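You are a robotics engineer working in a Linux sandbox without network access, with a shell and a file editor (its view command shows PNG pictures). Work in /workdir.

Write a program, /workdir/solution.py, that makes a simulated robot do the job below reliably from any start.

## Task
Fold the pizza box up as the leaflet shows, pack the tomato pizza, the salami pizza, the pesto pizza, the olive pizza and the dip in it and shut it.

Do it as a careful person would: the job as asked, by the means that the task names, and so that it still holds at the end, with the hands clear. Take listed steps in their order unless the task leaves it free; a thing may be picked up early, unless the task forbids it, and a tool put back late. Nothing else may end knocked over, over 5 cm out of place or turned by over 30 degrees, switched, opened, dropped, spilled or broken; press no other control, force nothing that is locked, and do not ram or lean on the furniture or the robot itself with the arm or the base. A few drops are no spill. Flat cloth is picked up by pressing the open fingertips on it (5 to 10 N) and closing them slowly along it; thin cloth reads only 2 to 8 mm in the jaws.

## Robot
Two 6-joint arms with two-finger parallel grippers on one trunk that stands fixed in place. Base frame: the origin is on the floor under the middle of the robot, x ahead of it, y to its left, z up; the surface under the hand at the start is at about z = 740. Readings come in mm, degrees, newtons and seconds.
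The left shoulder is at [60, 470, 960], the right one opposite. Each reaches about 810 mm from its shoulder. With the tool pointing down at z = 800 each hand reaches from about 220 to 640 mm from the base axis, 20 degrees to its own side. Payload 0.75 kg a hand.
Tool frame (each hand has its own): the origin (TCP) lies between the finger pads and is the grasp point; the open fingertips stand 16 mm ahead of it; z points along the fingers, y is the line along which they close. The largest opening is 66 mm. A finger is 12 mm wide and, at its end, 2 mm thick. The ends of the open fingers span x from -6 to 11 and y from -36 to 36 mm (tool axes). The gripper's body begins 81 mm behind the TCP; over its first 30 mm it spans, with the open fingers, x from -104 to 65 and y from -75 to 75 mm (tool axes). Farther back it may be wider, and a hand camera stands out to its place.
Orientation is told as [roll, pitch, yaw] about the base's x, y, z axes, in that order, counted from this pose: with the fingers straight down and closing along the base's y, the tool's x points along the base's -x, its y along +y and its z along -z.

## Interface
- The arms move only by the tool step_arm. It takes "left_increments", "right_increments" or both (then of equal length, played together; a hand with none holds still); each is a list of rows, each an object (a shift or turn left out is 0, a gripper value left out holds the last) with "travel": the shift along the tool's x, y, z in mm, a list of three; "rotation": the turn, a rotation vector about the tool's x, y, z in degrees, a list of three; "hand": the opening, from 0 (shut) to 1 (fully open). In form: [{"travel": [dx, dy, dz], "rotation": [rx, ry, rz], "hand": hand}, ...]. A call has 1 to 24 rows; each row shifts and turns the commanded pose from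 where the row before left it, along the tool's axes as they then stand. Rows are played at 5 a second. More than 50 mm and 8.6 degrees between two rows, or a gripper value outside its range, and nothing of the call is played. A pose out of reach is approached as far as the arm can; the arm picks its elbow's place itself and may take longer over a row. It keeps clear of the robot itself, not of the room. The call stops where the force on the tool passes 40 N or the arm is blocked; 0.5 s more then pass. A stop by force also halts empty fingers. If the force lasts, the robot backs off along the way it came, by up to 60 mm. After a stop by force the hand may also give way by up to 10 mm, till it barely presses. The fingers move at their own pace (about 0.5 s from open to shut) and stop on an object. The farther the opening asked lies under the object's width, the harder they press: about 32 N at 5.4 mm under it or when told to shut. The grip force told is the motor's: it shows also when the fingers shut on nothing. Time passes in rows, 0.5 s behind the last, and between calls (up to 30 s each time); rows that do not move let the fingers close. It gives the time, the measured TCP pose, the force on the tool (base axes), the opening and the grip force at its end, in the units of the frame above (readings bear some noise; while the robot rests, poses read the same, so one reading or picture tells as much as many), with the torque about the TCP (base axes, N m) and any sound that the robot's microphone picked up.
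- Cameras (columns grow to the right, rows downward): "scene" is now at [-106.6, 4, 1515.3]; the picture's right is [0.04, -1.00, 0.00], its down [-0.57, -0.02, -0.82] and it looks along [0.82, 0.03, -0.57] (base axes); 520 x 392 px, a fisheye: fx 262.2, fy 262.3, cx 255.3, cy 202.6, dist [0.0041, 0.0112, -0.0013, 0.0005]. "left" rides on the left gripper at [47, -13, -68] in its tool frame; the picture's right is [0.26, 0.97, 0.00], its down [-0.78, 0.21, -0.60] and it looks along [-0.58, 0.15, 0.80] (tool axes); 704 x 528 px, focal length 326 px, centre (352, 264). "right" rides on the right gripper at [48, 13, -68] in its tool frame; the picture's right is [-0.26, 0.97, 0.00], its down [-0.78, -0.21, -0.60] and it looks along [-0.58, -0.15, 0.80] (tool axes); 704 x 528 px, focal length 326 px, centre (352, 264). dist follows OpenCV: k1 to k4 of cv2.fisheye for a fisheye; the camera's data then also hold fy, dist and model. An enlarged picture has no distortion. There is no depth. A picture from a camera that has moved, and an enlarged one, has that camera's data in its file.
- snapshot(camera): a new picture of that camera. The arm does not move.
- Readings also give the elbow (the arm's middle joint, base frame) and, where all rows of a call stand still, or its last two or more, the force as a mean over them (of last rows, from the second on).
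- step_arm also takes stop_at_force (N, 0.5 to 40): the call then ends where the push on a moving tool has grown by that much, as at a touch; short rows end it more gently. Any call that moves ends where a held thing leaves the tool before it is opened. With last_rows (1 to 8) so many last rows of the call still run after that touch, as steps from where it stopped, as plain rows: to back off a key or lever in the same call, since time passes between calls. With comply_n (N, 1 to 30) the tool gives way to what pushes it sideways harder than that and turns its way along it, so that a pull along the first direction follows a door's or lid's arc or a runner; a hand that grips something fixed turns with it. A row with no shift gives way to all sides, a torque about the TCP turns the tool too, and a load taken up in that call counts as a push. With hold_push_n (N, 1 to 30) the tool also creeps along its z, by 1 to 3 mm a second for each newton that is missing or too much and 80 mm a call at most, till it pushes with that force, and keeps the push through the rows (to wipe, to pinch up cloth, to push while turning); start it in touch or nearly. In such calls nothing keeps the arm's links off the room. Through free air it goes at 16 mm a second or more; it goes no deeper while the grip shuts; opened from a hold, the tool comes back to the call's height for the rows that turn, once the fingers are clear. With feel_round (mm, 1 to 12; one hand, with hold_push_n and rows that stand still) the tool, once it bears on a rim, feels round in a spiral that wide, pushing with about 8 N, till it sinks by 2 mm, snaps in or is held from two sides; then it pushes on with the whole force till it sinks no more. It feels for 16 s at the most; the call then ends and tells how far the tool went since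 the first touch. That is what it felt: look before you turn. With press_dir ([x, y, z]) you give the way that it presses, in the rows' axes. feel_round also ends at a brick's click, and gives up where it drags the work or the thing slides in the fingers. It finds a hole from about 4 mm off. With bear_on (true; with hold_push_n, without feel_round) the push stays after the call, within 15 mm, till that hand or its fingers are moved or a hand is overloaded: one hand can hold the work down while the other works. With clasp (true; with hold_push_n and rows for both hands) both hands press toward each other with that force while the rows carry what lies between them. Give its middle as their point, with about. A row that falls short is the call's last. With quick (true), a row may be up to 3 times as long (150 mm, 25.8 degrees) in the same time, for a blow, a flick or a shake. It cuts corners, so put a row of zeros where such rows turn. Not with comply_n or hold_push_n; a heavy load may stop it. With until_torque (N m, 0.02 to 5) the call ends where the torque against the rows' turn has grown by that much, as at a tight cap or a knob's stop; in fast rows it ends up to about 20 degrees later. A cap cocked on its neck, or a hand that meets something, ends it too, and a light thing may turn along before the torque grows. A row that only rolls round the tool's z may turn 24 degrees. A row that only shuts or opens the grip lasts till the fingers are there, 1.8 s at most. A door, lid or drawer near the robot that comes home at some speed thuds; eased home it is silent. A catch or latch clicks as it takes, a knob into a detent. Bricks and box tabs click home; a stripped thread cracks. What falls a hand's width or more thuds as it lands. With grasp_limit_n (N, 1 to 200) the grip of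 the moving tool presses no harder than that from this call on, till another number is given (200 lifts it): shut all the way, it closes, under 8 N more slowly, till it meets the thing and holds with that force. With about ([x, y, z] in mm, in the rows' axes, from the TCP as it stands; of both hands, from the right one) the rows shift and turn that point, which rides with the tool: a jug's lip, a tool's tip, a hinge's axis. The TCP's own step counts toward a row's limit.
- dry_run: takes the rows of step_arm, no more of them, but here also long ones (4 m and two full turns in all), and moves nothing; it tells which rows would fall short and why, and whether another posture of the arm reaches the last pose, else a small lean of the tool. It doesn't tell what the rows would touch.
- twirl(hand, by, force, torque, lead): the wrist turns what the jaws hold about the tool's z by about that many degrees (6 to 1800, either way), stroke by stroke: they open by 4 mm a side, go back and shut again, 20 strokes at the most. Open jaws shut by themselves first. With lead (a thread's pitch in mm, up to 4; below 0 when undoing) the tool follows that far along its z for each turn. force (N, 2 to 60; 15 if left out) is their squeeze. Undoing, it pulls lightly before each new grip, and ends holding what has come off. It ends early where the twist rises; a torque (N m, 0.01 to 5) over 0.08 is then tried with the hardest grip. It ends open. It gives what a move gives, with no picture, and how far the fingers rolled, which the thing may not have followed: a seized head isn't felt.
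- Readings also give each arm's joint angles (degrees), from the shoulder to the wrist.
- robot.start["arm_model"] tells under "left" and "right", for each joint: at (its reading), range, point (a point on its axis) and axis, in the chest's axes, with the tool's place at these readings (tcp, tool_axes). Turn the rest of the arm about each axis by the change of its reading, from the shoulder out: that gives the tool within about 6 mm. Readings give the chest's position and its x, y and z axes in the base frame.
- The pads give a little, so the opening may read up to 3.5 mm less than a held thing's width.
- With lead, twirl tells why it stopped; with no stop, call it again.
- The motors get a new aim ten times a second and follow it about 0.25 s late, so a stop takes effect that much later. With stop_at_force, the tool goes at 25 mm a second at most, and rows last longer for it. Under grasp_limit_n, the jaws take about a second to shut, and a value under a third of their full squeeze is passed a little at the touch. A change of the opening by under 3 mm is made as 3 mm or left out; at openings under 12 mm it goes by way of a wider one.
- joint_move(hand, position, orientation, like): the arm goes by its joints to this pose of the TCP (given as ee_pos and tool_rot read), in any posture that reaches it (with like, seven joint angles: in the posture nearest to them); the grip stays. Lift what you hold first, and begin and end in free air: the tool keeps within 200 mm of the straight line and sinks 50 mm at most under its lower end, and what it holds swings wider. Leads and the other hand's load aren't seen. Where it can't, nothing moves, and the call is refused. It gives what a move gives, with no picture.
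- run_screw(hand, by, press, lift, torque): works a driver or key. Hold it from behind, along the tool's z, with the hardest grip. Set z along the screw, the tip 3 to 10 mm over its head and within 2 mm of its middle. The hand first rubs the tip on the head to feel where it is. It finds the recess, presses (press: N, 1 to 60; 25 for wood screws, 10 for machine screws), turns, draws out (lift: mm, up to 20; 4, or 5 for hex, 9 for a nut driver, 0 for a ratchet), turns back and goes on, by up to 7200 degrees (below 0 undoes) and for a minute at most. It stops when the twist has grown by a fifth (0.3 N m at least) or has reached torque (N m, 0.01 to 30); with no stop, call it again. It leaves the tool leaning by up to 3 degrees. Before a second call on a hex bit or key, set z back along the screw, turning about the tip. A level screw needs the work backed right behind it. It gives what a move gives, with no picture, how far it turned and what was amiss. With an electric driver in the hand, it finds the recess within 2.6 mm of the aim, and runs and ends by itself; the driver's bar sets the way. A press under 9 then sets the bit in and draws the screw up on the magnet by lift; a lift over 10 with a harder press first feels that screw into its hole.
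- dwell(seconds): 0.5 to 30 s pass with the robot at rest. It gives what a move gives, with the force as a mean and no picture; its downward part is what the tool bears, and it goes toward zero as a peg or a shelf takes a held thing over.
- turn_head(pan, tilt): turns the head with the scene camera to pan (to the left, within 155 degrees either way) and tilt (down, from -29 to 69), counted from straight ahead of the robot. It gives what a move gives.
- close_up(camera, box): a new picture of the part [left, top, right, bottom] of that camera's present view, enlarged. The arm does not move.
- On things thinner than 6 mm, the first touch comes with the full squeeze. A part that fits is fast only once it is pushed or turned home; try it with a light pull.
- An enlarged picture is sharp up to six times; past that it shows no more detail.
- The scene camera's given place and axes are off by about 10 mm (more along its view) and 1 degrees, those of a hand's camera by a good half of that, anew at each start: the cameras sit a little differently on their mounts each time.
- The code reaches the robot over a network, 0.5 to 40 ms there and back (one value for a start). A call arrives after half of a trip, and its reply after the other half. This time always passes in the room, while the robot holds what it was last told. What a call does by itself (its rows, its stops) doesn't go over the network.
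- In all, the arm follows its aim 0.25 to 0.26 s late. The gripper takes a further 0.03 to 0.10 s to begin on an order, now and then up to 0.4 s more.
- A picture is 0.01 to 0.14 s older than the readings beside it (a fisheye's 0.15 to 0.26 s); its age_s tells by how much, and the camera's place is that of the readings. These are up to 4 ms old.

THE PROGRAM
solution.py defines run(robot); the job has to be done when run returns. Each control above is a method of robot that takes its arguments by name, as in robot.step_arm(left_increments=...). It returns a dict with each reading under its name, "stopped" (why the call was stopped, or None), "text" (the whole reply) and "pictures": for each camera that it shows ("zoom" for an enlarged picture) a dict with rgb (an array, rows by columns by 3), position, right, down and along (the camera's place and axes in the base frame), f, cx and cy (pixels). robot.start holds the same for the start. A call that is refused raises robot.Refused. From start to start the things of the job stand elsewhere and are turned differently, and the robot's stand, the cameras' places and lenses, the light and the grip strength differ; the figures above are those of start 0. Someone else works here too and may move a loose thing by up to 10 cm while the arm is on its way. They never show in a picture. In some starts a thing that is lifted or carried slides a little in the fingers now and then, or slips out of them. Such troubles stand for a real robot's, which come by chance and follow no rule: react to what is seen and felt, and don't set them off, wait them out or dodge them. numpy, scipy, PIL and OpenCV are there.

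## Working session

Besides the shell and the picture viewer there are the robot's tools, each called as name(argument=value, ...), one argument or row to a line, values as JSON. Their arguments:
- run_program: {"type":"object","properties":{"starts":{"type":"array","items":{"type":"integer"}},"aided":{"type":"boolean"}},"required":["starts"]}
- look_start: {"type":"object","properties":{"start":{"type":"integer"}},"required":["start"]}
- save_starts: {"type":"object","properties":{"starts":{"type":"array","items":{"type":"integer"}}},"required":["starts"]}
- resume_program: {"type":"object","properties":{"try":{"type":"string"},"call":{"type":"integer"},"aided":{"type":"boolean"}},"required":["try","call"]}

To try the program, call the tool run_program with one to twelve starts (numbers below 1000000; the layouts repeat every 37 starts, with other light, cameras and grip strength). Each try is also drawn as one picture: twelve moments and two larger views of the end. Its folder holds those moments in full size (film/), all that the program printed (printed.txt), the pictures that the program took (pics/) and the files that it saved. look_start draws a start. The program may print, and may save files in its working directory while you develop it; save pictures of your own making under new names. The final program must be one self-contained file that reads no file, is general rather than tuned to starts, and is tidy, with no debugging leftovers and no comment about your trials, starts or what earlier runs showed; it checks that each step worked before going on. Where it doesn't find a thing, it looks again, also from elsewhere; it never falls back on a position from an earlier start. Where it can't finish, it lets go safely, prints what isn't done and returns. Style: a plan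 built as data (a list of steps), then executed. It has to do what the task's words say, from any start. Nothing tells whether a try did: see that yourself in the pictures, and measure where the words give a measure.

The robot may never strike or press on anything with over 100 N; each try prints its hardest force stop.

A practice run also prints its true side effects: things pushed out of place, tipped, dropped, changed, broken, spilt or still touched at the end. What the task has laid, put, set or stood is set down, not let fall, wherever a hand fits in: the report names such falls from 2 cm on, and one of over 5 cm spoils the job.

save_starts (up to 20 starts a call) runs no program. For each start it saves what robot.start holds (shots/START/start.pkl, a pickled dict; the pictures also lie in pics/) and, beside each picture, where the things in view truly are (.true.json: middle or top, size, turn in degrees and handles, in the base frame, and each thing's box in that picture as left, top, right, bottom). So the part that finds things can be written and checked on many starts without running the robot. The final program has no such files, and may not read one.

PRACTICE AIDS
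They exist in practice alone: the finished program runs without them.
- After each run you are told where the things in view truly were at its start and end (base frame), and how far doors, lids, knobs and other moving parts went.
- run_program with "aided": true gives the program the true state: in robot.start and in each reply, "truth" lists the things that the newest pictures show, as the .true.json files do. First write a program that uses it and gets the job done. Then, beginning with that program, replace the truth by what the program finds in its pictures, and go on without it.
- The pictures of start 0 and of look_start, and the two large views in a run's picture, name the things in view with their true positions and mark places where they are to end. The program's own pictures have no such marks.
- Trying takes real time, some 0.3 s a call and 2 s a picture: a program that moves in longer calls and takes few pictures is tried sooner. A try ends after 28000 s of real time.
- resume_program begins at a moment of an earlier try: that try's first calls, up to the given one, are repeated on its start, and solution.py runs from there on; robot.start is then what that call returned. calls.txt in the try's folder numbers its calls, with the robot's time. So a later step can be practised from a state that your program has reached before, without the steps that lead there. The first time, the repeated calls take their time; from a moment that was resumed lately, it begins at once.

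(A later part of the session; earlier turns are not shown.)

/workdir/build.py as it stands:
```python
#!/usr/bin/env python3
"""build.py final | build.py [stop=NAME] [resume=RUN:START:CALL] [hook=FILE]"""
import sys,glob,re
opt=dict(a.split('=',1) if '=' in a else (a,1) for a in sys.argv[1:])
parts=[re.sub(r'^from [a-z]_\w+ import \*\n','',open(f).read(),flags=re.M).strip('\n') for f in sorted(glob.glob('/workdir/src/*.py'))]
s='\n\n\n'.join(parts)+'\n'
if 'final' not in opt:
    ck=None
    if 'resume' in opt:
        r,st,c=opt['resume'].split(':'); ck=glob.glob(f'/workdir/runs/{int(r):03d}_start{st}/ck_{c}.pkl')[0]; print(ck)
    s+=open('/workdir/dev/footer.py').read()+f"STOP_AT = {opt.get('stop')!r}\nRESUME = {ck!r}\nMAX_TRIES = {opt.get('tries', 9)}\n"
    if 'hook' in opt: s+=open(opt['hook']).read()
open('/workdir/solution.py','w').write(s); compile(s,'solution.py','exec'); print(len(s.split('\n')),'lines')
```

```bash
cd /workdir; cat src/f_lid.py src/g_packing.py
```

```text
from e_folding import *


# ---------------------------------------------------------------------------- the lid

ON_FLOOR = [(0, -10)], 22


def lid_point(wall, slope, s, d=-1.5):
    """(v, z) of the point s along the lid and d inside it, with the back wall and the lid at these angles to the table."""
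    return [91.5, 1.5] + 50 * ray(wall) + s * ray(slope) + d * ray(slope + 90)


def flap_point(wall, slope, flap, r, d=-1.5):
    return lid_point(wall, slope, 173.3, 0) + r * ray(slope + flap) + d * ray(slope + flap + 90)


def in_profile(cell, point, lean, y=0.0):
    """The pose in the box's middle plane that leans toward the lid's end and has the fingertip at y on this (v, z)."""
    return cell.box.frame @ tool_at(rx(-lean) @ DOWN, [0, *point], TIP + [0, y, 0])


def under_flap(cell, wall, load=1.0, d=-1.5, r=26):
    """The left hand with a fingertip under the flap; under load the lid and the flap give a little."""
    point = flap_point(wall, wall + 10 * load, cell.box.angles['flap'] + 10 * load, r, d)
    return in_profile(cell, point, np.interp(wall, [20, 90], [50, 12]), 20)


def lid_needs(cell):
    return [('left', [under_flap(cell, wall) for wall in (0, 20, 45, 70, 90)], 40)]


def raise_lid(cell):
    """A fingertip goes under the lifted flap and carries it up, and the lid and the back wall with it."""
    at, now = partial(under_flap, cell), cell.box.angles['back wall']
    pin(cell, 'right', *ON_FLOOR)
    cell.travel('left', up(at(now, 0, -6, 60), 40), 40)
    cell.move('left', [up(at(now, 0, -6, 52), -8)], within=1.5)
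    cell.move('left', [at(now, 0, -6)], mm=8)
    for part in np.array_split(span(now, 90, 4), 3):
        cell.play({'left': [Row(at(wall, min((wall - now) / 12, 1))) for wall in part]})
    cell.wait(4)
    cell.play({'left': [Row(at(wall, (wall - 30) / 60)) for wall in span(90, 30, 5)]})
    cell.move('left', [at(30, 0) @ shift(0, 15, -45)])
    cell.box = cell.box.folded({'back wall': 45})
    unpin(cell, 'right')


def wing_poses(cell, side):
    """The left hand's poses as it holds a wing by its faces from the lid's free end."""
    name, su = side + ' wing', 1 if side == 'far' else -1

    def at(grip, angle):
        return cell.box.folded({name: angle}).panels()[name] @ grip

    grips = [tool_at(axes([-su * sind(25), -cosd(25), 0], face * EZ), [su * 106, 284, 1.5]) for face in (-1, 1)]
    return easiest(cell, 'left', [partial(at, grip) for grip in grips], span(cell.box.angles[name], 118, 30))


def wing_pinch(cell, side, skew, face, angle):
    """The pose that has one finger on the outside of the lid and one on the outside of the wing."""
    su, half = 1 if side == 'far' else -1, (180 - angle) / 2
    inward = np.array([-su * cosd(half), 0, sind(half)])
    R = axes(sind(skew) * inward - cosd(skew) * EY, face * np.array([su * sind(half), 0, cosd(half)]))
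    point = [su * 82.1, 276, 1.5] + inward * (29 * cosd(half) - 1.5 * sind(half))
    return cell.box.panels()['lid'] @ tool_at(R, point, TIP + 5 * np.sign(R[:, 0] @ inward) * EX)


def pinch_poses(cell, side):
    options = [partial(wing_pinch, cell, side, skew, face) for skew in (28, 22) for face in (-1, 1)]
    return easiest(cell, 'left', options, span(65, 170, 30))


def wing_needs(side, cell):
    now = cell.box.angles[side + ' wing']
    ways = [(pinch_poses(cell, side), max(now, 65), 170)] + [(wing_poses(cell, side), now, 118)] * int(now < 55)
    return [('left', [back(at(start), 50), *map(at, span(start, top, 45))], 30) for at, start, top in ways]


def pinch_wing(cell, side, top, rest):
    """Pinches a standing wing against the lid to `top`, and lets it back to where it will rest."""
    def width(angle):
        return 58 * sind((180 - angle) / 2) + 3 * cosd((180 - angle) / 2)

    at, now = pinch_poses(cell, side), cell.box.angles[side + ' wing']
    if not np.allclose(cell.arms['left'].goal, back(at(now), 50)):
        cell.travel('left', back(at(now), 50), width(now) + 12)
    cell.move('left', [at(now)], within=1.5)
    cell.play({'left': [Row(at(now), width(now) + 5)] + [Row(at(a), width(a)) for a in span(now, top, 6)]}, squeeze=200)
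    cell.wait(6)
    cell.play({'left': [Row(at(a), width(a)) for a in span(top, rest, 7)[1:]] + [Row(at(rest), width(rest) + 12)] * 2})
    cell.move('left', [back(at(rest), 50)])
    cell.box, cell.felt = cell.box.folded({side + ' wing': rest}), [side + ' wing']


def fold_wing(side, cell):
    """A flat wing is turned up by its faces, and then pinched: once to stand it upright and once to set its angle."""
    name = side + ' wing'
    pin(cell, 'right', *ON_FLOOR)
    if cell.box.angles[name] < 55:
        bend(cell, 'left', wing_poses(cell, side), name, 118, 28)
    if cell.box.angles[name] < 78:
        pinch_wing(cell, side, 160, 84)
    top = overbend(cell, name, 167, 85, 184)
    pinch_wing(cell, side, top, 92)
    cell.notes[name] = top
    unpin(cell, 'right')


def flap_poses(cell):
    def at(grip, angle):
        return cell.box.folded({'flap': angle}).panels()['flap'] @ grip

    grips = [tool_at(axes(-EY, face * EZ), [0, 334, 1.5]) for face in (-1, 1)]
    return easiest(cell, 'left', [partial(at, grip) for grip in grips], span(cell.box.angles['flap'], 84, 30))


def flap_needs(cell):
    return [('left', list(map(flap_poses(cell), span(cell.box.angles['flap'], 84, 30))), 24)]


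def fold_flap(cell):
    pin(cell, 'right', *ON_FLOOR)
    bend(cell, 'left', flap_poses(cell), 'flap', 84, 28)
    unpin(cell, 'right')
from f_lid import *


# ---------------------------------------------------------------------------- finding the food

LYING = (0.01, 0.01, 20, 20, 20, 0.01)
# From where a hand's camera overlooks the table: the hand, its place and how far it points ahead.
OVERLOOKS = [('right', (290, -70, 960), 0), ('right', (450, -230, 960), 15), ('left', (450, 150, 1000), 15), ('left', (320, 200, 1020), 0)]


def resting(cell, frame):
    """The frame set level on what is under it."""
    (x, y), (edge, slope, right_end, left_end) = frame[:2, 3], cell.board
    on_board = right_end < y < left_end and 0 < x - edge - slope * y < 90
    return pose(rz(yaw_of(frame)), [x, y, TABLE + 3 if cell.in_box(frame) else BOARD if on_board else TABLE])


def spot(cell, name, view, frame, reach, loose=LYING):
    """Where the view shows this food within reach of the frame, or None."""
    food = FOOD[name]
    for within in (reach, 14):
        frame = food.search(view, resting(cell, frame)[:3, 3], within)
    frame, likeness = food.fit(view, frame, loose)
    return frame if likeness > 0.66 else None


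def food_views(cell):
    """Views of the box, of the board and, from the hands, of what the head can't see: each with its middle and reach."""
    edge, slope, right_end, left_end = cell.board
    y = (right_end + left_end) / 2
    box, board = (cell.box.frame, [100, 100], 100), (shift(edge + slope * y, y, BOARD), [120, 330], 330)
    for frame, half, reach in ([box] if cell.notes.get('packing') else []) + [board]:
        yield cell.head_view(apply(frame, level_grid(half, 20)).reshape(-1, 3)), frame, reach
        cell.withdraw(*SIDE, to=PARKED)
    yield cell.table_view(), shift(420, 0, TABLE), 420
    for hand, place, ahead in OVERLOOKS:
        cell.travel(hand, pose(ry(-ahead) @ DOWN, place))
        view = cell.hand_view(hand)
        cell.withdraw(hand, to=PARKED)
        yield view, shift(place[0] + 50, place[1], TABLE), 250


def find_food(cell):
    """Looks for the food that has been handled or lies in the box, till all of it is found."""
    cell.food = {name: frame for name, frame in cell.food.items() if not cell.in_box(frame)}
    views = food_views(cell)
    while len(cell.food) < len(FOOD) and (sight := next(views, None)):
        found = {name: spot(cell, name, *sight) for name in FOOD if name not in cell.food}
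        cell.food.update({name: frame for name, frame in found.items() if frame is not None})


# ---------------------------------------------------------------------------- packing

SLOTS = [(u, v) for v in (51, -43) for u in (46, -46)]
MIDDLE = np.array([0, 4, 3])
GENTLE = 4  # a grip that leaves no dent


def packed(cell, name):
    """It lies in the box, clear of where the wings and the flap will come, and a pizza leaves room for the dip."""
    if name not in cell.food:
        return False
    food, frame = FOOD[name], inv(cell.box.frame) @ cell.food[name]
    u, v, _ = apply(frame, [[*(food.half * corner), 0] for corner in product((1, -1), repeat=2)]).T
    return abs(u).max() < 78.5 and -81 < v.min() < v.max() < 89 and (food.round or food.distance(frame, MIDDLE[None])[0] > 18)


def free_slots(cell, name, hand):
    """Where in the box this food may go, nearest to the hand first: a free corner, or for the dip the widest gap."""
    def gaps(points):
        return np.min([np.full(len(points), 99)] + [FOOD[other].distance(inv(cell.box.frame) @ frame, points)
                                                   for other, frame in cell.food.items() if other != name], axis=0)

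    if FOOD[name].round:
        points = MIDDLE + level_grid((12, 12), 0.5).reshape(-1, 3)
        return [points[np.argmax(gaps(points) - 0.1 * norm(points - MIDDLE, axis=1))][:2]]
    return [slot for slot in SLOTS[::-SIDE[hand]] if gaps(np.array([[*slot, 3]]))[0] > 18]


# How a hand holds food: which way its camera faces, how far it leans along the food's x, the point (x, z) of the food
# that is between the pads, and how far it is skewed and tipped to the side when it closes.
Grip = namedtuple('Grip', 'hand face lean x z skew tip', defaults=(0, 0))


def holding(food, grip):
    """The tool's pose in the food's frame."""
    R = rz(grip.skew) @ rx(grip.tip) @ ry(grip.lean) @ axes(-EZ, grip.face * EY)
    return tool_at(R, [grip.x, 0, grip.z], TIP - (9 if food.round else 4.5) * EZ)


def taking(food, frame, grip):
    """The poses from which the hand looks at the food, comes down and grips."""
    T = frame @ holding(food, grip)
    return [up(back(T, 70), 35), up(T, 30), T]


def slot_frame(cell, slot, hand):
    return cell.box.frame @ pose(rz(-90 * SIDE[hand]), [*slot, 3])


def most_lean(slot, hand):
    """How far a hand may lean in the box without meeting the wall at its own end."""
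    return 8 if slot[1] * SIDE[hand] < -25 else 22


def inward(cell, food, slot):
    """The ways across and along the box that lead from a pizza's slot toward the middle."""
    return (cell.box.frame[:3, :2] * -np.sign(slot) * (not food.round)).T


def laying(cell, food, slot, grip):
    """The poses that lower the food to a slot.

    The hand leans less than it may have to at the board, and the food rights itself as it lands. A pizza is also tipped
    toward the middle, so that the outer finger clears the side wall.
    """
    frame, (across, along) = slot_frame(cell, slot, grip.hand), inward(cell, food, slot)
    tipped = about(frame[:3, 3] + food.half[1] * across, np.cross(EZ, across), 10)
    T = tipped @ frame @ holding(food, grip._replace(lean=min(grip.lean, most_lean(slot, grip.hand)), skew=0, tip=0))
    return [shift(*(d * (across + along) + dz * EZ)) @ T for d, dz in ((8, 75), (5, 26), (0, 15), (0, 0))]


def facing(frame, hand, turns):
    """The food's frame turned by one of these angles, in the order in which its x points best at the hand's shoulder."""
    frames = [frame @ pose(rz(turn), ZERO) for turn in turns]
    return sorted(frames, key=lambda frame: -frame[:3, 0] @ (shoulder(hand) - frame[:3, 3]))


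def spare(cell, hand, poses, width, allowance=0):
    """The least that the arm's range and the hand's surroundings leave to spare in these poses."""
    reach = margin(hand, [cell.arms[hand].as_read(T) for T in poses])
    return reach if reach < 0 else min(reach, min(cell.clearance(hand, T, width) for T in poses) + allowance)


def plan_grip(cell, name, frame, hands):
    """The food's frame, the grip and the slot: the squarest and most upright way that leaves room enough, or else the most."""
    food, options, inside = FOOD[name], [], cell.in_box(frame)
    tweaks = [(0, 0, 0), (6, 0, 0), (0, 0, 4), (6, 0, 4), *product((6, 14), (10, 15), (4, 7))]
    if food.round or inside:
        tweaks = [(0, 0, tip) for tip in ((0,) if food.round else (0, 9, -9))]
    for hand, face, lean in product(hands, (1, -1), (8, 15, 22, 28, 34, 39, 45)):
        if inside and lean > most_lean(apply(inv(cell.box.frame), frame[:3, 3]), hand):
            continue
        grip, slots = Grip(hand, face, lean, 0, 24 if food.round else 10.5), free_slots(cell, name, hand)
        if inside:
            slots = sorted(slots, key=lambda slot: norm(slot_frame(cell, slot, hand)[:2, 3] - frame[:2, 3]))[:1]
        rooms = [(min(spare(cell, hand, laying(cell, food, slot, grip), 49, 8), 3), slot) for slot in slots]
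        room, slot = max(rooms, key=lambda option: option[0], default=(-99, None))
        for turned in facing(frame, hand, range(0, 360, 30))[:6] if food.round else facing(frame, hand, (0, 180))[:1]:
            s = np.sign(apply(inv(turned), shoulder(hand))[1])
            options += [(abs(lean - 13) + x + 3 * skew + 2 * abs(tip), room, turned, grip._replace(x=x, skew=s * skew, tip=-s * tip), slot)
                        for x, skew, tip in tweaks if skew or lean < 45]
    best, plan = -8, None
    for _, room, turned, grip, slot in sorted(options, key=lambda option: option[0]):
        if room > best + 0.5:
            poses = taking(food, turned, grip)
            room = min(room, spare(cell, grip.hand, poses + [up(poses[-1], 60)], OPEN, 1 + abs(grip.tip) / 4))
        if room > best + 0.5:
            best, plan = room, (turned, grip, slot)
    if plan is None:
        raise Trouble(f'no hand can take the {name}')
    return plan


def close_in(cell, name):
    """Brings an open hand round the food, going by a last look from that hand."""
    food, frame = FOOD[name], cell.food.pop(name, None)
    for _ in range(3):
        if frame is None:
            break
        turned, grip, slot = plan_grip(cell, name, frame, SIDE)
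        cell.withdraw(OTHER[grip.hand])
        cell.travel(grip.hand, taking(food, turned, grip)[0], OPEN, squeeze=200)
        before, frame = frame, spot(cell, name, cell.hand_view(grip.hand), frame, 120, (2, 2, 20, 20, 20, 4))
        if frame is not None and norm(frame[:3, 3] - before[:3, 3]) < 20:
            yaw = yaw_of(turned) if food.round else yaw_of(facing(frame, grip.hand, (0, 180))[0])
            turned, grip, slot = plan_grip(cell, name, pose(rz(yaw), frame[:3, 3]), [grip.hand])
            poses = taking(food, turned, grip)
            cell.travel(grip.hand, poses[0])
            cell.move(grip.hand, poses[1:], mm=15, within=1.5)
            return turned, grip, slot
    raise Trouble(f'the {name} is not where it was')


def as_held(cell, food, grip):
    """The grip as the hand's camera shows it, for the food may have slid in the fingers."""
    arm = cell.arms[grip.hand]
    view, frame = cell.hand_view(grip.hand), arm.tool() @ inv(holding(food, grip))
    fits = [food.fit(view, frame @ shift(x, 0, 0), (2, 10, 2, 10, 1, 4)) for x in (0, -8, 8)]
    frame, likeness = max(fits, key=lambda fit: fit[1])
    x, _, z = apply(inv(frame) @ arm.tool() @ inv(holding(food, grip)), [grip.x, 0, grip.z])
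    return grip._replace(x=x, z=max(z, grip.z - 2)) if likeness > 0.75 else grip


def holds_food(arm):
    return 33 < arm.width < 58


def let_go(cell, hand, room=ZERO):
    """Opens the fingers a little, mostly toward the side that has room, and lifts them out."""
    arm = cell.arms[hand]
    T, arm.load = shift(*(2.5 * room)) @ arm.goal, None
    cell.play({hand: [Row(T, min(arm.width + 11, OPEN), ZERO)] * 3}, squeeze=200)
    cell.move(hand, [up(T, 16), up(back(T, 50), 30)], mm=15)


def shove(cell, hand, frame, goal):
    """Slides the food in the fingers from its frame to the goal."""
    T = inv(frame) @ cell.arms[hand].goal
    shares = np.linspace(0, 1, steps_between(frame, goal, 3, 3) + 1)
    cell.play({hand: [Row(between(frame, goal, t) @ T) for t in shares]}, GENTLE, carrying=True)


def nudge(cell, hand, frame):
    """Draws the food in the fingers a little nearer and turns it toward the arm, as far as the wrist's range allows."""
    arm, (x, y, _) = cell.arms[hand], apply(inv(frame), shoulder(hand))
    goals = [frame @ pose(rz(share * np.clip(atand(y, x), -35, 35)), 8 * unit([x, y, 0])) for share in (1, 0.6, 0.3, 0)]
    ranges = [min(margin(hand, [arm.as_read(T) for T in (arm.goal, goal @ inv(frame) @ arm.goal)]), 2) for goal in goals]
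    shove(cell, hand, frame, goals[int(np.argmax(ranges))])


def carry(cell, name, grip, slot):
    """Lifts the food in the fingers and lowers it into its slot. If the way there fails, it is put back."""
    food, hand, careful = FOOD[name], grip.hand, dict(squeeze=GENTLE, carrying=True)
    arm = cell.arms[hand]
    home, arm.load = arm.goal, inv(holding(food, grip))
    try:
        cell.move(hand, [up(home, 4), up(home, 12), up(home, 50)], mm=15, **careful)
        cell.travel(hand, laying(cell, food, slot, grip)[0], **careful)
        poses = laying(cell, food, slot, as_held(cell, food, grip))
        if not holds_food(arm):
            raise Trouble(f'the {name} has slipped out of the fingers')
        cell.move(hand, poses[:-1], mm=15, within=1.2, **careful)
        cell.move(hand, poses[-1:], mm=4, **careful)
    except Trouble:
        cell.play({hand: [Row(arm.goal, 0)] * 8}, GENTLE)
        if holds_food(arm):
            cell.travel(hand, up(home, 40), squeeze=GENTLE)
            cell.move(hand, [home], mm=8, squeeze=GENTLE)
            let_go(cell, hand)
        raise
    finally:
        arm.load = None


def pack(names, cell):
    """Takes the first of these that is not yet packed a stage farther.

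    A pizza too far off for a square grip is first turned toward the arm, and one that lies near its slot is slid there.
    """
    name = next(name for name in names if not packed(cell, name))
    food, cell.notes['packing'] = FOOD[name], True
    frame, grip, slot = close_in(cell, name)
    hand, goal = grip.hand, slot_frame(cell, slot, grip.hand)
    for rows in (1, 4):
        cell.play({hand: [Row(cell.arms[hand].goal, 0)] * rows}, GENTLE)
    if not holds_food(cell.arms[hand]):
        raise Trouble(f'the {name} is not in the fingers')
    if grip.skew:
        nudge(cell, hand, frame)
        return let_go(cell, hand)
    if steps_between(frame, goal, 25, 25) == 1 and not food.round:
        shove(cell, hand, frame, up(goal, frame[2, 3] - goal[2, 3]))
    else:
        carry(cell, name, grip._replace(tip=0), slot)
    let_go(cell, hand, inward(cell, food, slot)[0])
```

```bash
cd /workdir; cat src/h_shutting.py src/z_plan.py; cat fin.py
```

```text
from g_packing import *


# ---------------------------------------------------------------------------- shutting

ASTRIDE = 64  # the opening that spans the lid's crease
LEVER = 54  # how far from that crease the lid is then pressed
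AJAR = 155  # the lid's slope while the flap is turned in
TUCKED = 167.5  # from this slope on the flap's edge is lower than the front wall's top


def slope_of_lid(cell):
    return cell.box.angles['back wall'] + cell.box.angles['lid']


def is_shut(cell):
    return slope_of_lid(cell) > 177


def behind_lid(cell, slope, d=-1):
    """The left hand with a fingertip on the outside of the lid. Once that leans over the box, the other backs the back wall."""
    s = np.interp(slope, [40, 60, 88, 112], [160, 130, 100, LEVER])
    lean = np.interp(slope, [40, 60, 88, 112, 140, 155, 180], [75, 68, 58, 51, 51, 38, 19])
    return in_profile(cell, lid_point(min(slope - cell.box.angles['lid'], 90), slope, s, d), lean, -ASTRIDE / 2)


def bearing(cell, slope, down):
    return Row(behind_lid(cell, slope), None, cell.box.frame[:3, :3] @ [0, -3, -down])


def shoehorn(cell, point):
    return in_profile(cell, point, -32, 1.5)


def flap_edge(slope, flap):
    """Where the right fingertips are when the flap's edge rides on them."""
    return flap_point(90, slope, flap, 41.5) + [2, -14]


def on_front_wall(cell):
    return in_profile(cell, (-89, 53), -45)


def on_lid(cell, dz):
    return in_profile(cell, (-62, 53 + dz), -20)


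def shutting_needs(cell):
    return [('left', [behind_lid(cell, slope) for slope in span(slope_of_lid(cell), 171, 20)], ASTRIDE),
            ('right', [on_front_wall(cell), shoehorn(cell, flap_edge(AJAR, 45)), on_lid(cell, 0)], 0)]


def approach_lid(cell):
    """The right hand holds the front wall down, and the left comes up behind the lid."""
    start = slope_of_lid(cell)
    cell.travel('left', back(behind_lid(cell, start, -12), 50), ASTRIDE)
    cell.travel('right', up(on_front_wall(cell), 50), 0)
    cell.confirm()
    cell.play({'right': landing(cell, 'right', on_front_wall(cell), 12)})
    cell.move('left', [behind_lid(cell, start, -12)], within=1.5)


def swing_lid(cell):
    """The left hand brings the lid over, its wings inside the side walls."""
    end = np.clip(slope_of_lid(cell), AJAR, 161)
    for part in np.array_split(span(slope_of_lid(cell), end, 3), 2):
        cell.move('left', [behind_lid(cell, slope) for slope in part], mm=12)
    cell.box = cell.box.folded({'back wall': 90, 'lid': end - 90})
    cell.move('right', [up(on_front_wall(cell), 6), in_profile(cell, (-128, 65), -40)])


def turn_flap_in(cell):
    """The right fingers turn the flap in and come to stand over the inner edge of the front wall, like a shoehorn."""
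    along, slope, flap = cell.box.frame[:3, 1], slope_of_lid(cell), min(cell.box.angles['flap'], 60)
    cell.move('right', [shoehorn(cell, flap_edge(slope, flap) - [12, 0])], within=1.5)
    for part in np.array_split(span(flap, 100, 5), 2):
        pushes = [min((angle - flap) / 10, 3) * along for angle in part]
        cell.play({'right': [Row(shoehorn(cell, flap_edge(slope, angle)), None, push) for angle, push in zip(part, pushes)],
                   'left': [Row(behind_lid(cell, slope), None, -push) for push in pushes]})
    cell.play({'right': [Row(shoehorn(cell, point)) for point in np.linspace(flap_edge(slope, 100), (-77, 57), 4)[1:]],
               'left': [Row(behind_lid(cell, angle)) for angle in np.linspace(slope, 160, 4)[1:]]})


def tuck_flap(cell):
    """The left hand bears down on the lid, harder each time, while the right fingers stroke the flap down into the box."""
    for slope, down, v in ((164, 8, -77), (168, 10, -77), (171, 12, -77), (171, 15, -76), (171, 18, -75), (171, 21, -73), (171, 24, -71)):
        cell.play({'left': [bearing(cell, slope - 2, down - 4)] * 2 + [bearing(cell, slope, down)] * 3,
                   'right': [Row(shoehorn(cell, (v, z))) for z in (62, 67, 64, 60, 57)]})
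        if slope - np.degrees(cell.arms['left'].error()[2] / LEVER) > TUCKED + 1:
            cell.play({'left': [bearing(cell, 170, 5)]})
            return
    raise Trouble('the flap does not go in')


def let_lid_back(cell):
    """Both hands give way, so that the lid springs open slowly."""
    cell.move('right', [shift(*cell.box.frame[:3, :3] @ [0, -50, 12]) @ cell.arms['right'].tool()], mm=10)
    cell.box = cell.box.folded({'back wall': 48, 'lid': 38})
    way = [behind_lid(cell, slope) for slope in span(165, 60, 4)]
    nearest = np.argmin([norm((T - cell.arms['left'].tool())[:3, 3]) for T in way])
    cell.move('left', way[nearest:], mm=12)


def shut(cell):
    """Swings the lid over and tucks its flap in, unless that is done, and presses it home."""
    if slope_of_lid(cell) < TUCKED:
        approach_lid(cell)
        try:
            swing_lid(cell)
            turn_flap_in(cell)
            tuck_flap(cell)
        except Trouble:
            let_lid_back(cell)
            raise
        cell.move('right', [shoehorn(cell, (-95, 60))], mm=6)
        cell.move('right', [in_profile(cell, (-100, 110), -30), on_lid(cell, 45)])
    else:
        cell.travel('right', on_lid(cell, 45), 0)
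        cell.confirm()
    cell.play({'right': [Row(on_lid(cell, dz), None, -3 * EZ) for dz in span(45, 0, 5)] + [Row(on_lid(cell, 0), None, -9 * EZ)]})
    cell.box = cell.box.folded({'back wall': 89, 'lid': 92, 'flap': 87})
    cell.wait(5)
    cell.move('left', [back(cell.arms['left'].goal, 80)])
    unpin(cell, 'right')
from h_shutting import *


# ---------------------------------------------------------------------------- the plan

# A step is tried until `done`, at most `tries` times. Before each go the box is put in `place`; after it,
# the creases in `watch` are measured, group by group, within the ranges given, and `check` looks at the rest.
Step = namedtuple('Step', 'name done act place watch tries check', defaults=(None, (), 4, None))


def reached(least, *creases):
    return lambda cell: sum(cell.box.angles[name] for name in creases) >= least


def central(needs):
    return Place(358, -32, 2, 30, needs)


def side_steps():
    sides = {'far': FAR_SIDE, 'near': NEAR_SIDE}
    for side, hinge in sides.items():
        yield Step(f'raise the {side} side', reached(56, side + ' side'), partial(lift_panel, hinge),
                   central(partial(lifting_needs, hinge)), [{side + ' side': (0, 95)}], 12)
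    for side, hinge in sides.items():
        watch = [{side + ' side': (45, 110)}] + [{f'{side} {end} ear': (-60, 10)} for end in ('front', 'back')]
        yield Step(f'square the {side} side', reached(87, side + ' side'), partial(square_side, hinge),
                   central(partial(squaring_needs, hinge)), watch, 8)
    for end, side in product(('front', 'back'), sides):
        name = f'{side} {end} ear'
        yield Step(f'fold in the {name}', reached(86.5, name), partial(fold_ear, side, end),
                   central(partial(ear_needs, side, end)), [{side + ' side': (75, 105)}, {name: (-60, 115)}])


def front_steps():
    walls = [{'front wall': (0, 100)}, {'wall top': (0, 100), 'inner wall': (0, 115)}]
    yield Step('lift the inner wall', reached(14, *INNER_WALL.creases), partial(lift_panel, INNER_WALL),
               central(partial(lifting_needs, INNER_WALL)), [{'inner wall': (0, 70)}], 6)
    yield Step('raise the front wall', reached(38, 'front wall'), raise_front_wall,
               central(raising_needs), [{'front wall': (0, 80), 'inner wall': (0, 60)}])
    yield Step('roll the inner wall in and lock its tabs', locked, lock_front_wall, central(rolling_needs), walls, 5)


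def lid_steps():
    lid = {'back wall': (0, 100), 'lid': (-20, 40)}
    yield Step('lift the flap', reached(18, 'flap'), partial(lift_panel, FLAP),
               Place(358, -128, 2, 12, partial(lifting_needs, FLAP)), [{'flap': (0, 70)}], 6)
    yield Step('raise the back wall and the lid', reached(24, 'back wall'), raise_lid, central(lid_needs), [lid, {'flap': (0, 70)}])
    for side, yaw in (('far', 0), ('near', -10)):
        yield Step(f'fold in the {side} wing', reached(87, side + ' wing'), partial(fold_wing, side), Place(358, -32, yaw, 30, partial(wing_needs, side)),
                   [{'back wall': (15, 80)}, {side + ' wing': (-10, 115)}, {'flap': (-15, 45)}], 6)
    yield Step('fold the flap', reached(38, 'flap'), fold_flap, Place(358, -32, -4, 30, flap_needs), [{'back wall': (15, 80)}, {'flap': (-15, 90)}])


def all_packed(names, cell):
    return all(packed(cell, name) for name in names)


def packing_steps():
    place = Place(338, -35, 4, 25, lambda cell: [])
    yield Step('find the food', lambda cell: len(cell.food) == len(FOOD), lambda cell: None, place, check=find_food)
    for i, name in enumerate(FOOD):
        names = list(FOOD)[:i + 1]
        yield Step(f'pack the {name}', partial(all_packed, names), partial(pack, names), place, tries=7, check=find_food)


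PLAN = [Step('find the blank and learn the robot\'s errors', lambda cell: cell.board is not None, Cell.calibrate, tries=3),
        *side_steps(), *front_steps(), *lid_steps(), *packing_steps(),
        Step('shut the box', is_shut, shut, Place(338, -35, 4, 30, shutting_needs), [{'back wall': (25, 95), 'lid': (-5, 100)}, {'flap': (20, 100)}])]


def attempt(cell, step):
    """One go at a step, and a look at what came of it."""
    cell.felt = ()
    try:
        if step.place:
            put_in_place(cell, step.place)
        step.act(cell)
        cell.withdraw(*SIDE)
    except Trouble as trouble:
        print(f'{step.name}: {trouble}')
        cell.recover()
    if cell.board:
        cell.look(step.watch, SIDE)
    if step.check:
        step.check(cell)


def carry_out(cell, step):
    for _ in range(step.tries):
        if not step.done(cell):
            attempt(cell, step)
    return step.done(cell)


def run(robot):
    cell, to_do = Cell(robot), list(PLAN)
    try:
        while to_do and carry_out(cell, to_do[0]):
            to_do.pop(0)
    except Trouble as trouble:
        print(f'{to_do[0].name}: {trouble}')
        with suppress(Trouble):
            cell.recover()
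    print('Not done: ' + '; '.join(step.name for step in to_do) if to_do else 'The box is folded, packed and shut.')
#!/usr/bin/env python3
"""fin.py RUN : per start, the attempts per step, the food's last true places in the box and the end state"""
import sys,glob,re,numpy as np,collections
for d in sorted(glob.glob(f'/workdir/runs/{int(sys.argv[1]):03d}_start*'),key=lambda d:int(d.split('start')[-1])):
    L=open(d+'/log.txt').read().split('\n'); print('==',d.split('/')[-1],open(d+'/printed.txt').read().strip().replace('\n',' / ')[:700])
    n=collections.Counter(re.sub(r' (?:[a-z]+=|box\d).*','',l.split('ATTEMPT ')[1]).strip() for l in L if 'ATTEMPT' in l)
    print('   repeats:',', '.join(f"{k.replace('the ','')} x{v}" for k,v in n.items() if v>1))
    sh=[l for l in L if 'ATTEMPT shut' in l]
    if sh:
        g=lambda k:[float(x) for x in re.search(k+r'(-?\d+,-?\d+,-?\d+,-?\d+,-?\d+)',sh[0]).group(1).split(',')]
        b=g(' box'); a=np.radians(b[3]); R=np.array([[np.cos(a),np.sin(a)],[-np.sin(a),np.cos(a)]]); out=[]
        head='\n'.join(L[:L.index(sh[0])])
        for k in ('tom','sal','pes','oli','dip'):
            m=re.findall(' '+k+r'(-?\d+,-?\d+,-?\d+,-?\d+,-?\d+)',head)
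            if m: f=[float(x) for x in m[-1].split(',')]; p=R@(np.array(f[:2])-b[:2]); out.append(f'{k} {p[0]:.0f},{p[1]:.0f} z{f[2]:.0f} y{(f[3]-b[3])%180-90:.0f} t{f[4]:.0f}')
        print('  ',' | '.join(out))
    print('  ',[l for l in L if ' END ' in l][-1:] )
```

```bash
cd /workdir; ./build.py; cp -r src /workdir/src_bak_113
```

```text
2340 lines
```

run_program(
  starts=[51,55,37,38,45,46,48,50,52,54],
  aided=true,
)

```text
start 51: the program ran to its end; ended at 1754 s after 1037 calls; force stops 1, the hardest at 40 N; side effects: none; picture: runs/113_start51/film.png
truly, at the start (base frame, mm): pizza box middle [337.0, 64.0, 741.0], turned 6.0 degrees; tomato pizza middle [621.0, 228.0, 759.0], turned -91.0 degrees; pizza box inside top [337.0, 66.0, 743.0], turned 6.0 degrees; salami pizza middle [614.0, 130.0, 759.0], turned -96.0 degrees; pesto pizza middle [607.0, 33.0, 759.0], turned -92.0 degrees; olive pizza middle [601.0, -65.0, 759.0], turned -97.0 degrees; dip middle [595.0, -156.0, 763.0], turned -94.0 degrees; pizza box inner wall middle [356.0, -108.0, 741.0], turned to -0.0 degrees (shut 90.0, open 0.0); pizza box wall top middle [353.0, -80.0, 741.0], turned to -0.0 degrees (shut 90.0, open 0.0); pizza box front wall middle [350.0, -52.0, 741.0], turned to -0.0 degrees (shut 90.0, open 0.0); pizza box left front ear middle [239.0, -65.0, 741.0], turned to -0.0 degrees (shut 90.0, open 0.0); pizza box back wall middle [324.0, 180.0, 741.0], turned to -0.0 degrees (shut 90.0, open 0.0); pizza box left back ear middle [213.0, 167.0, 741.0], turned to 0.0 degrees (shut 90.0, open 0.0); pizza box right front ear middle [461.0, -40.0, 741.0], turned to -0.0 degrees (shut 90.0, open 0.0); pizza box right back ear middle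 [435.0, 192.0, 741.0], turned to 0.0 degrees (shut 90.0, open 0.0); pizza box left side middle [226.0, 51.0, 741.0], turned to 0.0 degrees (shut 90.0, open 0.0)
truly, at the end (base frame, mm): pizza box middle [333.0, -34.0, 741.0], turned 5.0 degrees; battery barrel middle [348.0, -447.0, 783.0], turned -90.0 degrees; pizza box wall top middle [340.0, -122.0, 792.0], turned to 85.1 degrees (shut 90.0, open 0.0); microphone handle middle [468.0, -457.0, 792.0], turned -90.0 degrees; pizza box front wall middle [340.0, -125.0, 767.0], turned to 89.4 degrees (shut 90.0, open 0.0); cell holder middle [348.0, -487.0, 753.0], turned -90.0 degrees; pizza box left front ear middle [283.0, -126.0, 767.0], turned to 89.6 degrees (shut 90.0, open 0.0); pizza box inner wall middle [340.0, -118.0, 767.0], turned to 94.1 degrees (shut 90.0, open 0.0); pizza box lid flap middle [340.0, -114.0, 764.0], turned to 85.2 degrees (shut 90.0, open 0.0); pizza box lid middle [333.0, -27.0, 788.0], turned to 94.6 degrees (shut 90.0, open 0.0); pizza box left side middle [247.0, -41.0, 767.0], turned to 89.6 degrees (shut 90.0, open 0.0); pizza box left lid wing middle [252.0, -36.0, 769.0], turned to 92.1 degrees (shut 90.0, open 0.0); six-sided ring middle [498.0, -542.0, 744.0], turned -90.0 degrees; pizza box right side middle [420.0, -27.0, 767.0], turned to 89.7 degrees (shut 90.0, open 0.0); pizza box right lid wing middle [415.0, -23.0, 769.0], turned to 89.8 degrees (shut 90.0, open 0.0); pizza box back wall middle [326.0, 59.0, 767.0], turned to 87.6 degrees (shut 90.0, open 0.0)
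truly, parts that move: pizza box inner wall turns from 90 (shut) to 0 (open) degrees: -0 at the start, -0 to 109.8 on the way, 94.1 at the end; pizza box wall top turns from 90 (shut) to 0 (open) degrees: -0 at the start, -0.1 to 85.3 on the way, 85.1 at the end; pizza box front wall turns from 90 (shut) to 0 (open) degrees: -0 at the start, -1.2 to 90.6 on the way, 89.4 at the end; pizza box left front ear turns from 90 (shut) to 0 (open) degrees: -0 at the start, -41.7 to 152.4 on the way, 89.6 at the end; pizza box back wall turns from 90 (shut) to 0 (open) degrees: -0 at the start, -0.1 to 90.5 on the way, 87.6 at the end; pizza box left back ear turns from 90 (shut) to 0 (open) degrees: 0 at the start, -41.7 to 152.5 on the way, 89.5 at the end; pizza box right front ear turns from 90 (shut) to 0 (open) degrees: -0 at the start, -40.6 to 152.1 on the way, 89.6 at the end; pizza box right back ear turns from 90 (shut) to 0 (open) degrees: 0 at the start, -40.6 to 152.2 on the way, 89.4 at the end
raise the far side: stopped in row 2 (right hand): the force on the tool passed its limit at 40 N (the readings are from after the stop); the commanded pose is now the measured one
MB 195 calls 1037 first not done: None

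start 55: the program ran to its end; ended at 1679 s after 990 calls; force stops 0; side effects: none; picture: runs/113_start55/film.png
truly, at the start (base frame, mm): pizza box middle [325.0, -169.0, 741.0], turned 18.0 degrees; tomato pizza middle [518.0, 45.0, 759.0], turned -83.0 degrees; pizza box inside top [324.0, -168.0, 743.0], turned 18.0 degrees; salami pizza middle [525.0, -52.0, 759.0], turned -88.0 degrees; pesto pizza middle [532.0, -150.0, 759.0], turned -84.0 degrees; olive pizza middle [539.0, -248.0, 759.0], turned -89.0 degrees; dip middle [546.0, -338.0, 763.0], turned -86.0 degrees; pizza box wall top middle [370.0, -307.0, 741.0], turned to -0.0 degrees (shut 90.0, open 0.0); pizza box inner wall middle [378.0, -334.0, 741.0], turned to 0.0 degrees (shut 90.0, open 0.0); pizza box front wall middle [361.0, -280.0, 741.0], turned to -0.0 degrees (shut 90.0, open 0.0); pizza box right front ear middle [467.0, -246.0, 741.0], turned to -0.0 degrees (shut 90.0, open 0.0); pizza box left front ear middle [255.0, -316.0, 741.0], turned to -0.0 degrees (shut 90.0, open 0.0); microphone handle middle [418.0, -557.0, 792.0], turned -90.0 degrees; pizza box right side middle [431.0, -134.0, 741.0], turned to 0.0 degrees (shut 90.0, open 0.0); pizza box left side middle [218.0, -204.0, 741.0], turned to 0.0 degrees (shut 90.0, open 0.0); battery barrel middle [298.0, -547.0, 783.0], turned -90.0 degrees
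truly, at the end (base frame, mm): pizza box middle [340.0, -27.0, 741.0], turned 5.0 degrees; pizza box wall top middle [347.0, -116.0, 792.0], turned to 84.1 degrees (shut 90.0, open 0.0); pizza box front wall middle [348.0, -119.0, 767.0], turned to 89.5 degrees (shut 90.0, open 0.0); pizza box left front ear middle [290.0, -120.0, 767.0], turned to 89.6 degrees (shut 90.0, open 0.0); pizza box inner wall middle [347.0, -112.0, 768.0], turned to 95.1 degrees (shut 90.0, open 0.0); pizza box lid flap middle [347.0, -107.0, 764.0], turned to 85.2 degrees (shut 90.0, open 0.0); battery barrel middle [298.0, -547.0, 783.0], turned -90.0 degrees; microphone handle middle [418.0, -557.0, 792.0], turned -90.0 degrees; serving board middle [540.0, -143.0, 745.0], turned -86.0 degrees; pizza box lid middle [340.0, -20.0, 788.0], turned to 94.6 degrees (shut 90.0, open 0.0); pizza box left side middle [254.0, -34.0, 767.0], turned to 89.6 degrees (shut 90.0, open 0.0); pizza box left lid wing middle [258.0, -29.0, 769.0], turned to 88.2 degrees (shut 90.0, open 0.0); cell holder middle [298.0, -587.0, 753.0], turned -90.0 degrees; slim battery middle [298.0, -599.0, 769.0], turned 180.0 degrees; pizza box right side middle [427.0, -21.0, 767.0], turned to 89.6 degrees (shut 90.0, open 0.0); pizza box right lid wing middle [423.0, -16.0, 769.0], turned to 87.9 degrees (shut 90.0, open 0.0)
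truly, parts that move: pizza box wall top turns from 90 (shut) to 0 (open) degrees: -0 at the start, -0.1 to 84.3 on the way, 84.1 at the end; pizza box inner wall turns from 90 (shut) to 0 (open) degrees: 0 at the start, 0 to 123.4 on the way, 95.1 at the end; pizza box front wall turns from 90 (shut) to 0 (open) degrees: -0 at the start, -0.1 to 90.6 on the way, 89.5 at the end; pizza box right front ear turns from 90 (shut) to 0 (open) degrees: -0 at the start, -30.5 to 151.9 on the way, 89.6 at the end; pizza box left front ear turns from 90 (shut) to 0 (open) degrees: -0 at the start, -42.4 to 152 on the way, 89.6 at the end; pizza box right side turns from 90 (shut) to 0 (open) degrees: 0 at the start, 0 to 149.1 on the way, 89.6 at the end; pizza box left side turns from 90 (shut) to 0 (open) degrees: 0 at the start, 0 to 150.2 on the way, 89.6 at the end; pizza box lid flap turns from 90 (shut) to 0 (open) degrees: 0 at the start, 0 to 102.2 on the way, 85.2 at the end
MB 193 calls 990 first not done: None

start 37: the program ran to its end; ended at 1901 s after 1126 calls; force stops 0; side effects: none; picture: runs/113_start37/film.png
truly, at the start (base frame, mm): pizza box middle [361.0, -110.0, 741.0], turned -4.0 degrees; tomato pizza middle [612.0, 162.0, 759.0], turned -91.0 degrees; pizza box inside top [361.0, -108.0, 743.0], turned -4.0 degrees; salami pizza middle [606.0, 64.0, 759.0], turned -96.0 degrees; pesto pizza middle [599.0, -33.0, 759.0], turned -92.0 degrees; olive pizza middle [592.0, -131.0, 759.0], turned -97.0 degrees; dip middle [586.0, -222.0, 763.0], turned -94.0 degrees; pizza box front wall middle [352.0, -226.0, 741.0], turned to -0.0 degrees (shut 90.0, open 0.0); pizza box wall top middle [350.0, -254.0, 741.0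], turned to -0.0 degrees (shut 90.0, open 0.0); pizza box inner wall middle [348.0, -282.0, 741.0], turned to 0.0 degrees (shut 90.0, open 0.0); pizza box right front ear middle [464.0, -235.0, 741.0], turned to -0.0 degrees (shut 90.0, open 0.0); pizza box left front ear middle [241.0, -218.0, 741.0], turned to -0.0 degrees (shut 90.0, open 0.0); pizza box right side middle [473.0, -118.0, 741.0], turned to 0.0 degrees (shut 90.0, open 0.0); pizza box left side middle [250.0, -101.0, 741.0], turned to 0.0 degrees (shut 90.0, open 0.0); battery barrel middle [348.0, -447.0, 783.0], turned -90.0 degrees; microphone handle middle [468.0, -457.0, 792.0], turned -90.0 degrees
truly, at the end (base frame, mm): pizza box middle [338.0, -39.0, 741.0], turned 3.0 degrees; tomato pizza middle [378.0, 17.0, 752.0], turned -86.0 degrees; pizza box inside top [338.0, -37.0, 743.0], turned 3.0 degrees; salami pizza middle [291.0, 12.0, 752.0], turned -89.0 degrees; pesto pizza middle [301.0, -101.0, 773.0], turned -86.0 degrees; olive pizza middle [600.0, -132.0, 759.0], turned -98.0 degrees; dip middle [591.0, -222.0, 763.0], turned -95.0 degrees; pizza box lid flap middle [322.0, 242.0, 884.0], turned to 47.5 degrees (shut 90.0, open 0.0); battery barrel middle [348.0, -447.0, 783.0], turned -90.0 degrees; slim battery middle [348.0, -499.0, 769.0], turned -180.0 degrees; cell holder middle [348.0, -487.0, 753.0], turned -90.0 degrees; slim battery middle [348.0, -539.0, 769.0], turned -180.0 degrees; microphone handle middle [468.0, -457.0, 792.0], turned -90.0 degrees; pizza box left lid wing middle [246.0, 155.0, 835.0], turned to 93.8 degrees (shut 90.0, open 0.0); pizza box lid middle [327.0, 167.0, 817.0], turned to -0.9 degrees (shut 90.0, open 0.0); pizza box right lid wing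 middle [409.0, 163.0, 835.0], turned to 88.7 degrees (shut 90.0, open 0.0)
truly, parts that move: pizza box front wall turns from 90 (shut) to 0 (open) degrees: -0 at the start, -0.1 to 90.5 on the way, 89.4 at the end; pizza box wall top turns from 90 (shut) to 0 (open) degrees: -0 at the start, -0.1 to 85.7 on the way, 85.5 at the end; pizza box inner wall turns from 90 (shut) to 0 (open) degrees: 0 at the start, 0 to 114.3 on the way, 93.6 at the end; pizza box right front ear turns from 90 (shut) to 0 (open) degrees: -0 at the start, -32.3 to 151.9 on the way, 89.6 at the end; pizza box left front ear turns from 90 (shut) to 0 (open) degrees: -0 at the start, -45.7 to 151.6 on the way, 89.6 at the end; pizza box right side turns from 90 (shut) to 0 (open) degrees: 0 at the start, 0 to 149.6 on the way, 89.7 at the end; pizza box left side turns from 90 (shut) to 0 (open) degrees: 0 at the start, 0 to 151 on the way, 89.9 at the end; pizza box lid flap turns from 90 (shut) to 0 (open) degrees: 0 at the start, 0 to 83.7 on the way, 47.5 at the end
pack the pesto pizza: the pesto pizza is not where it was
pack the pesto pizza: the pesto pizza is not where it was
pack the pesto pizza: the pesto pizza is not where it was
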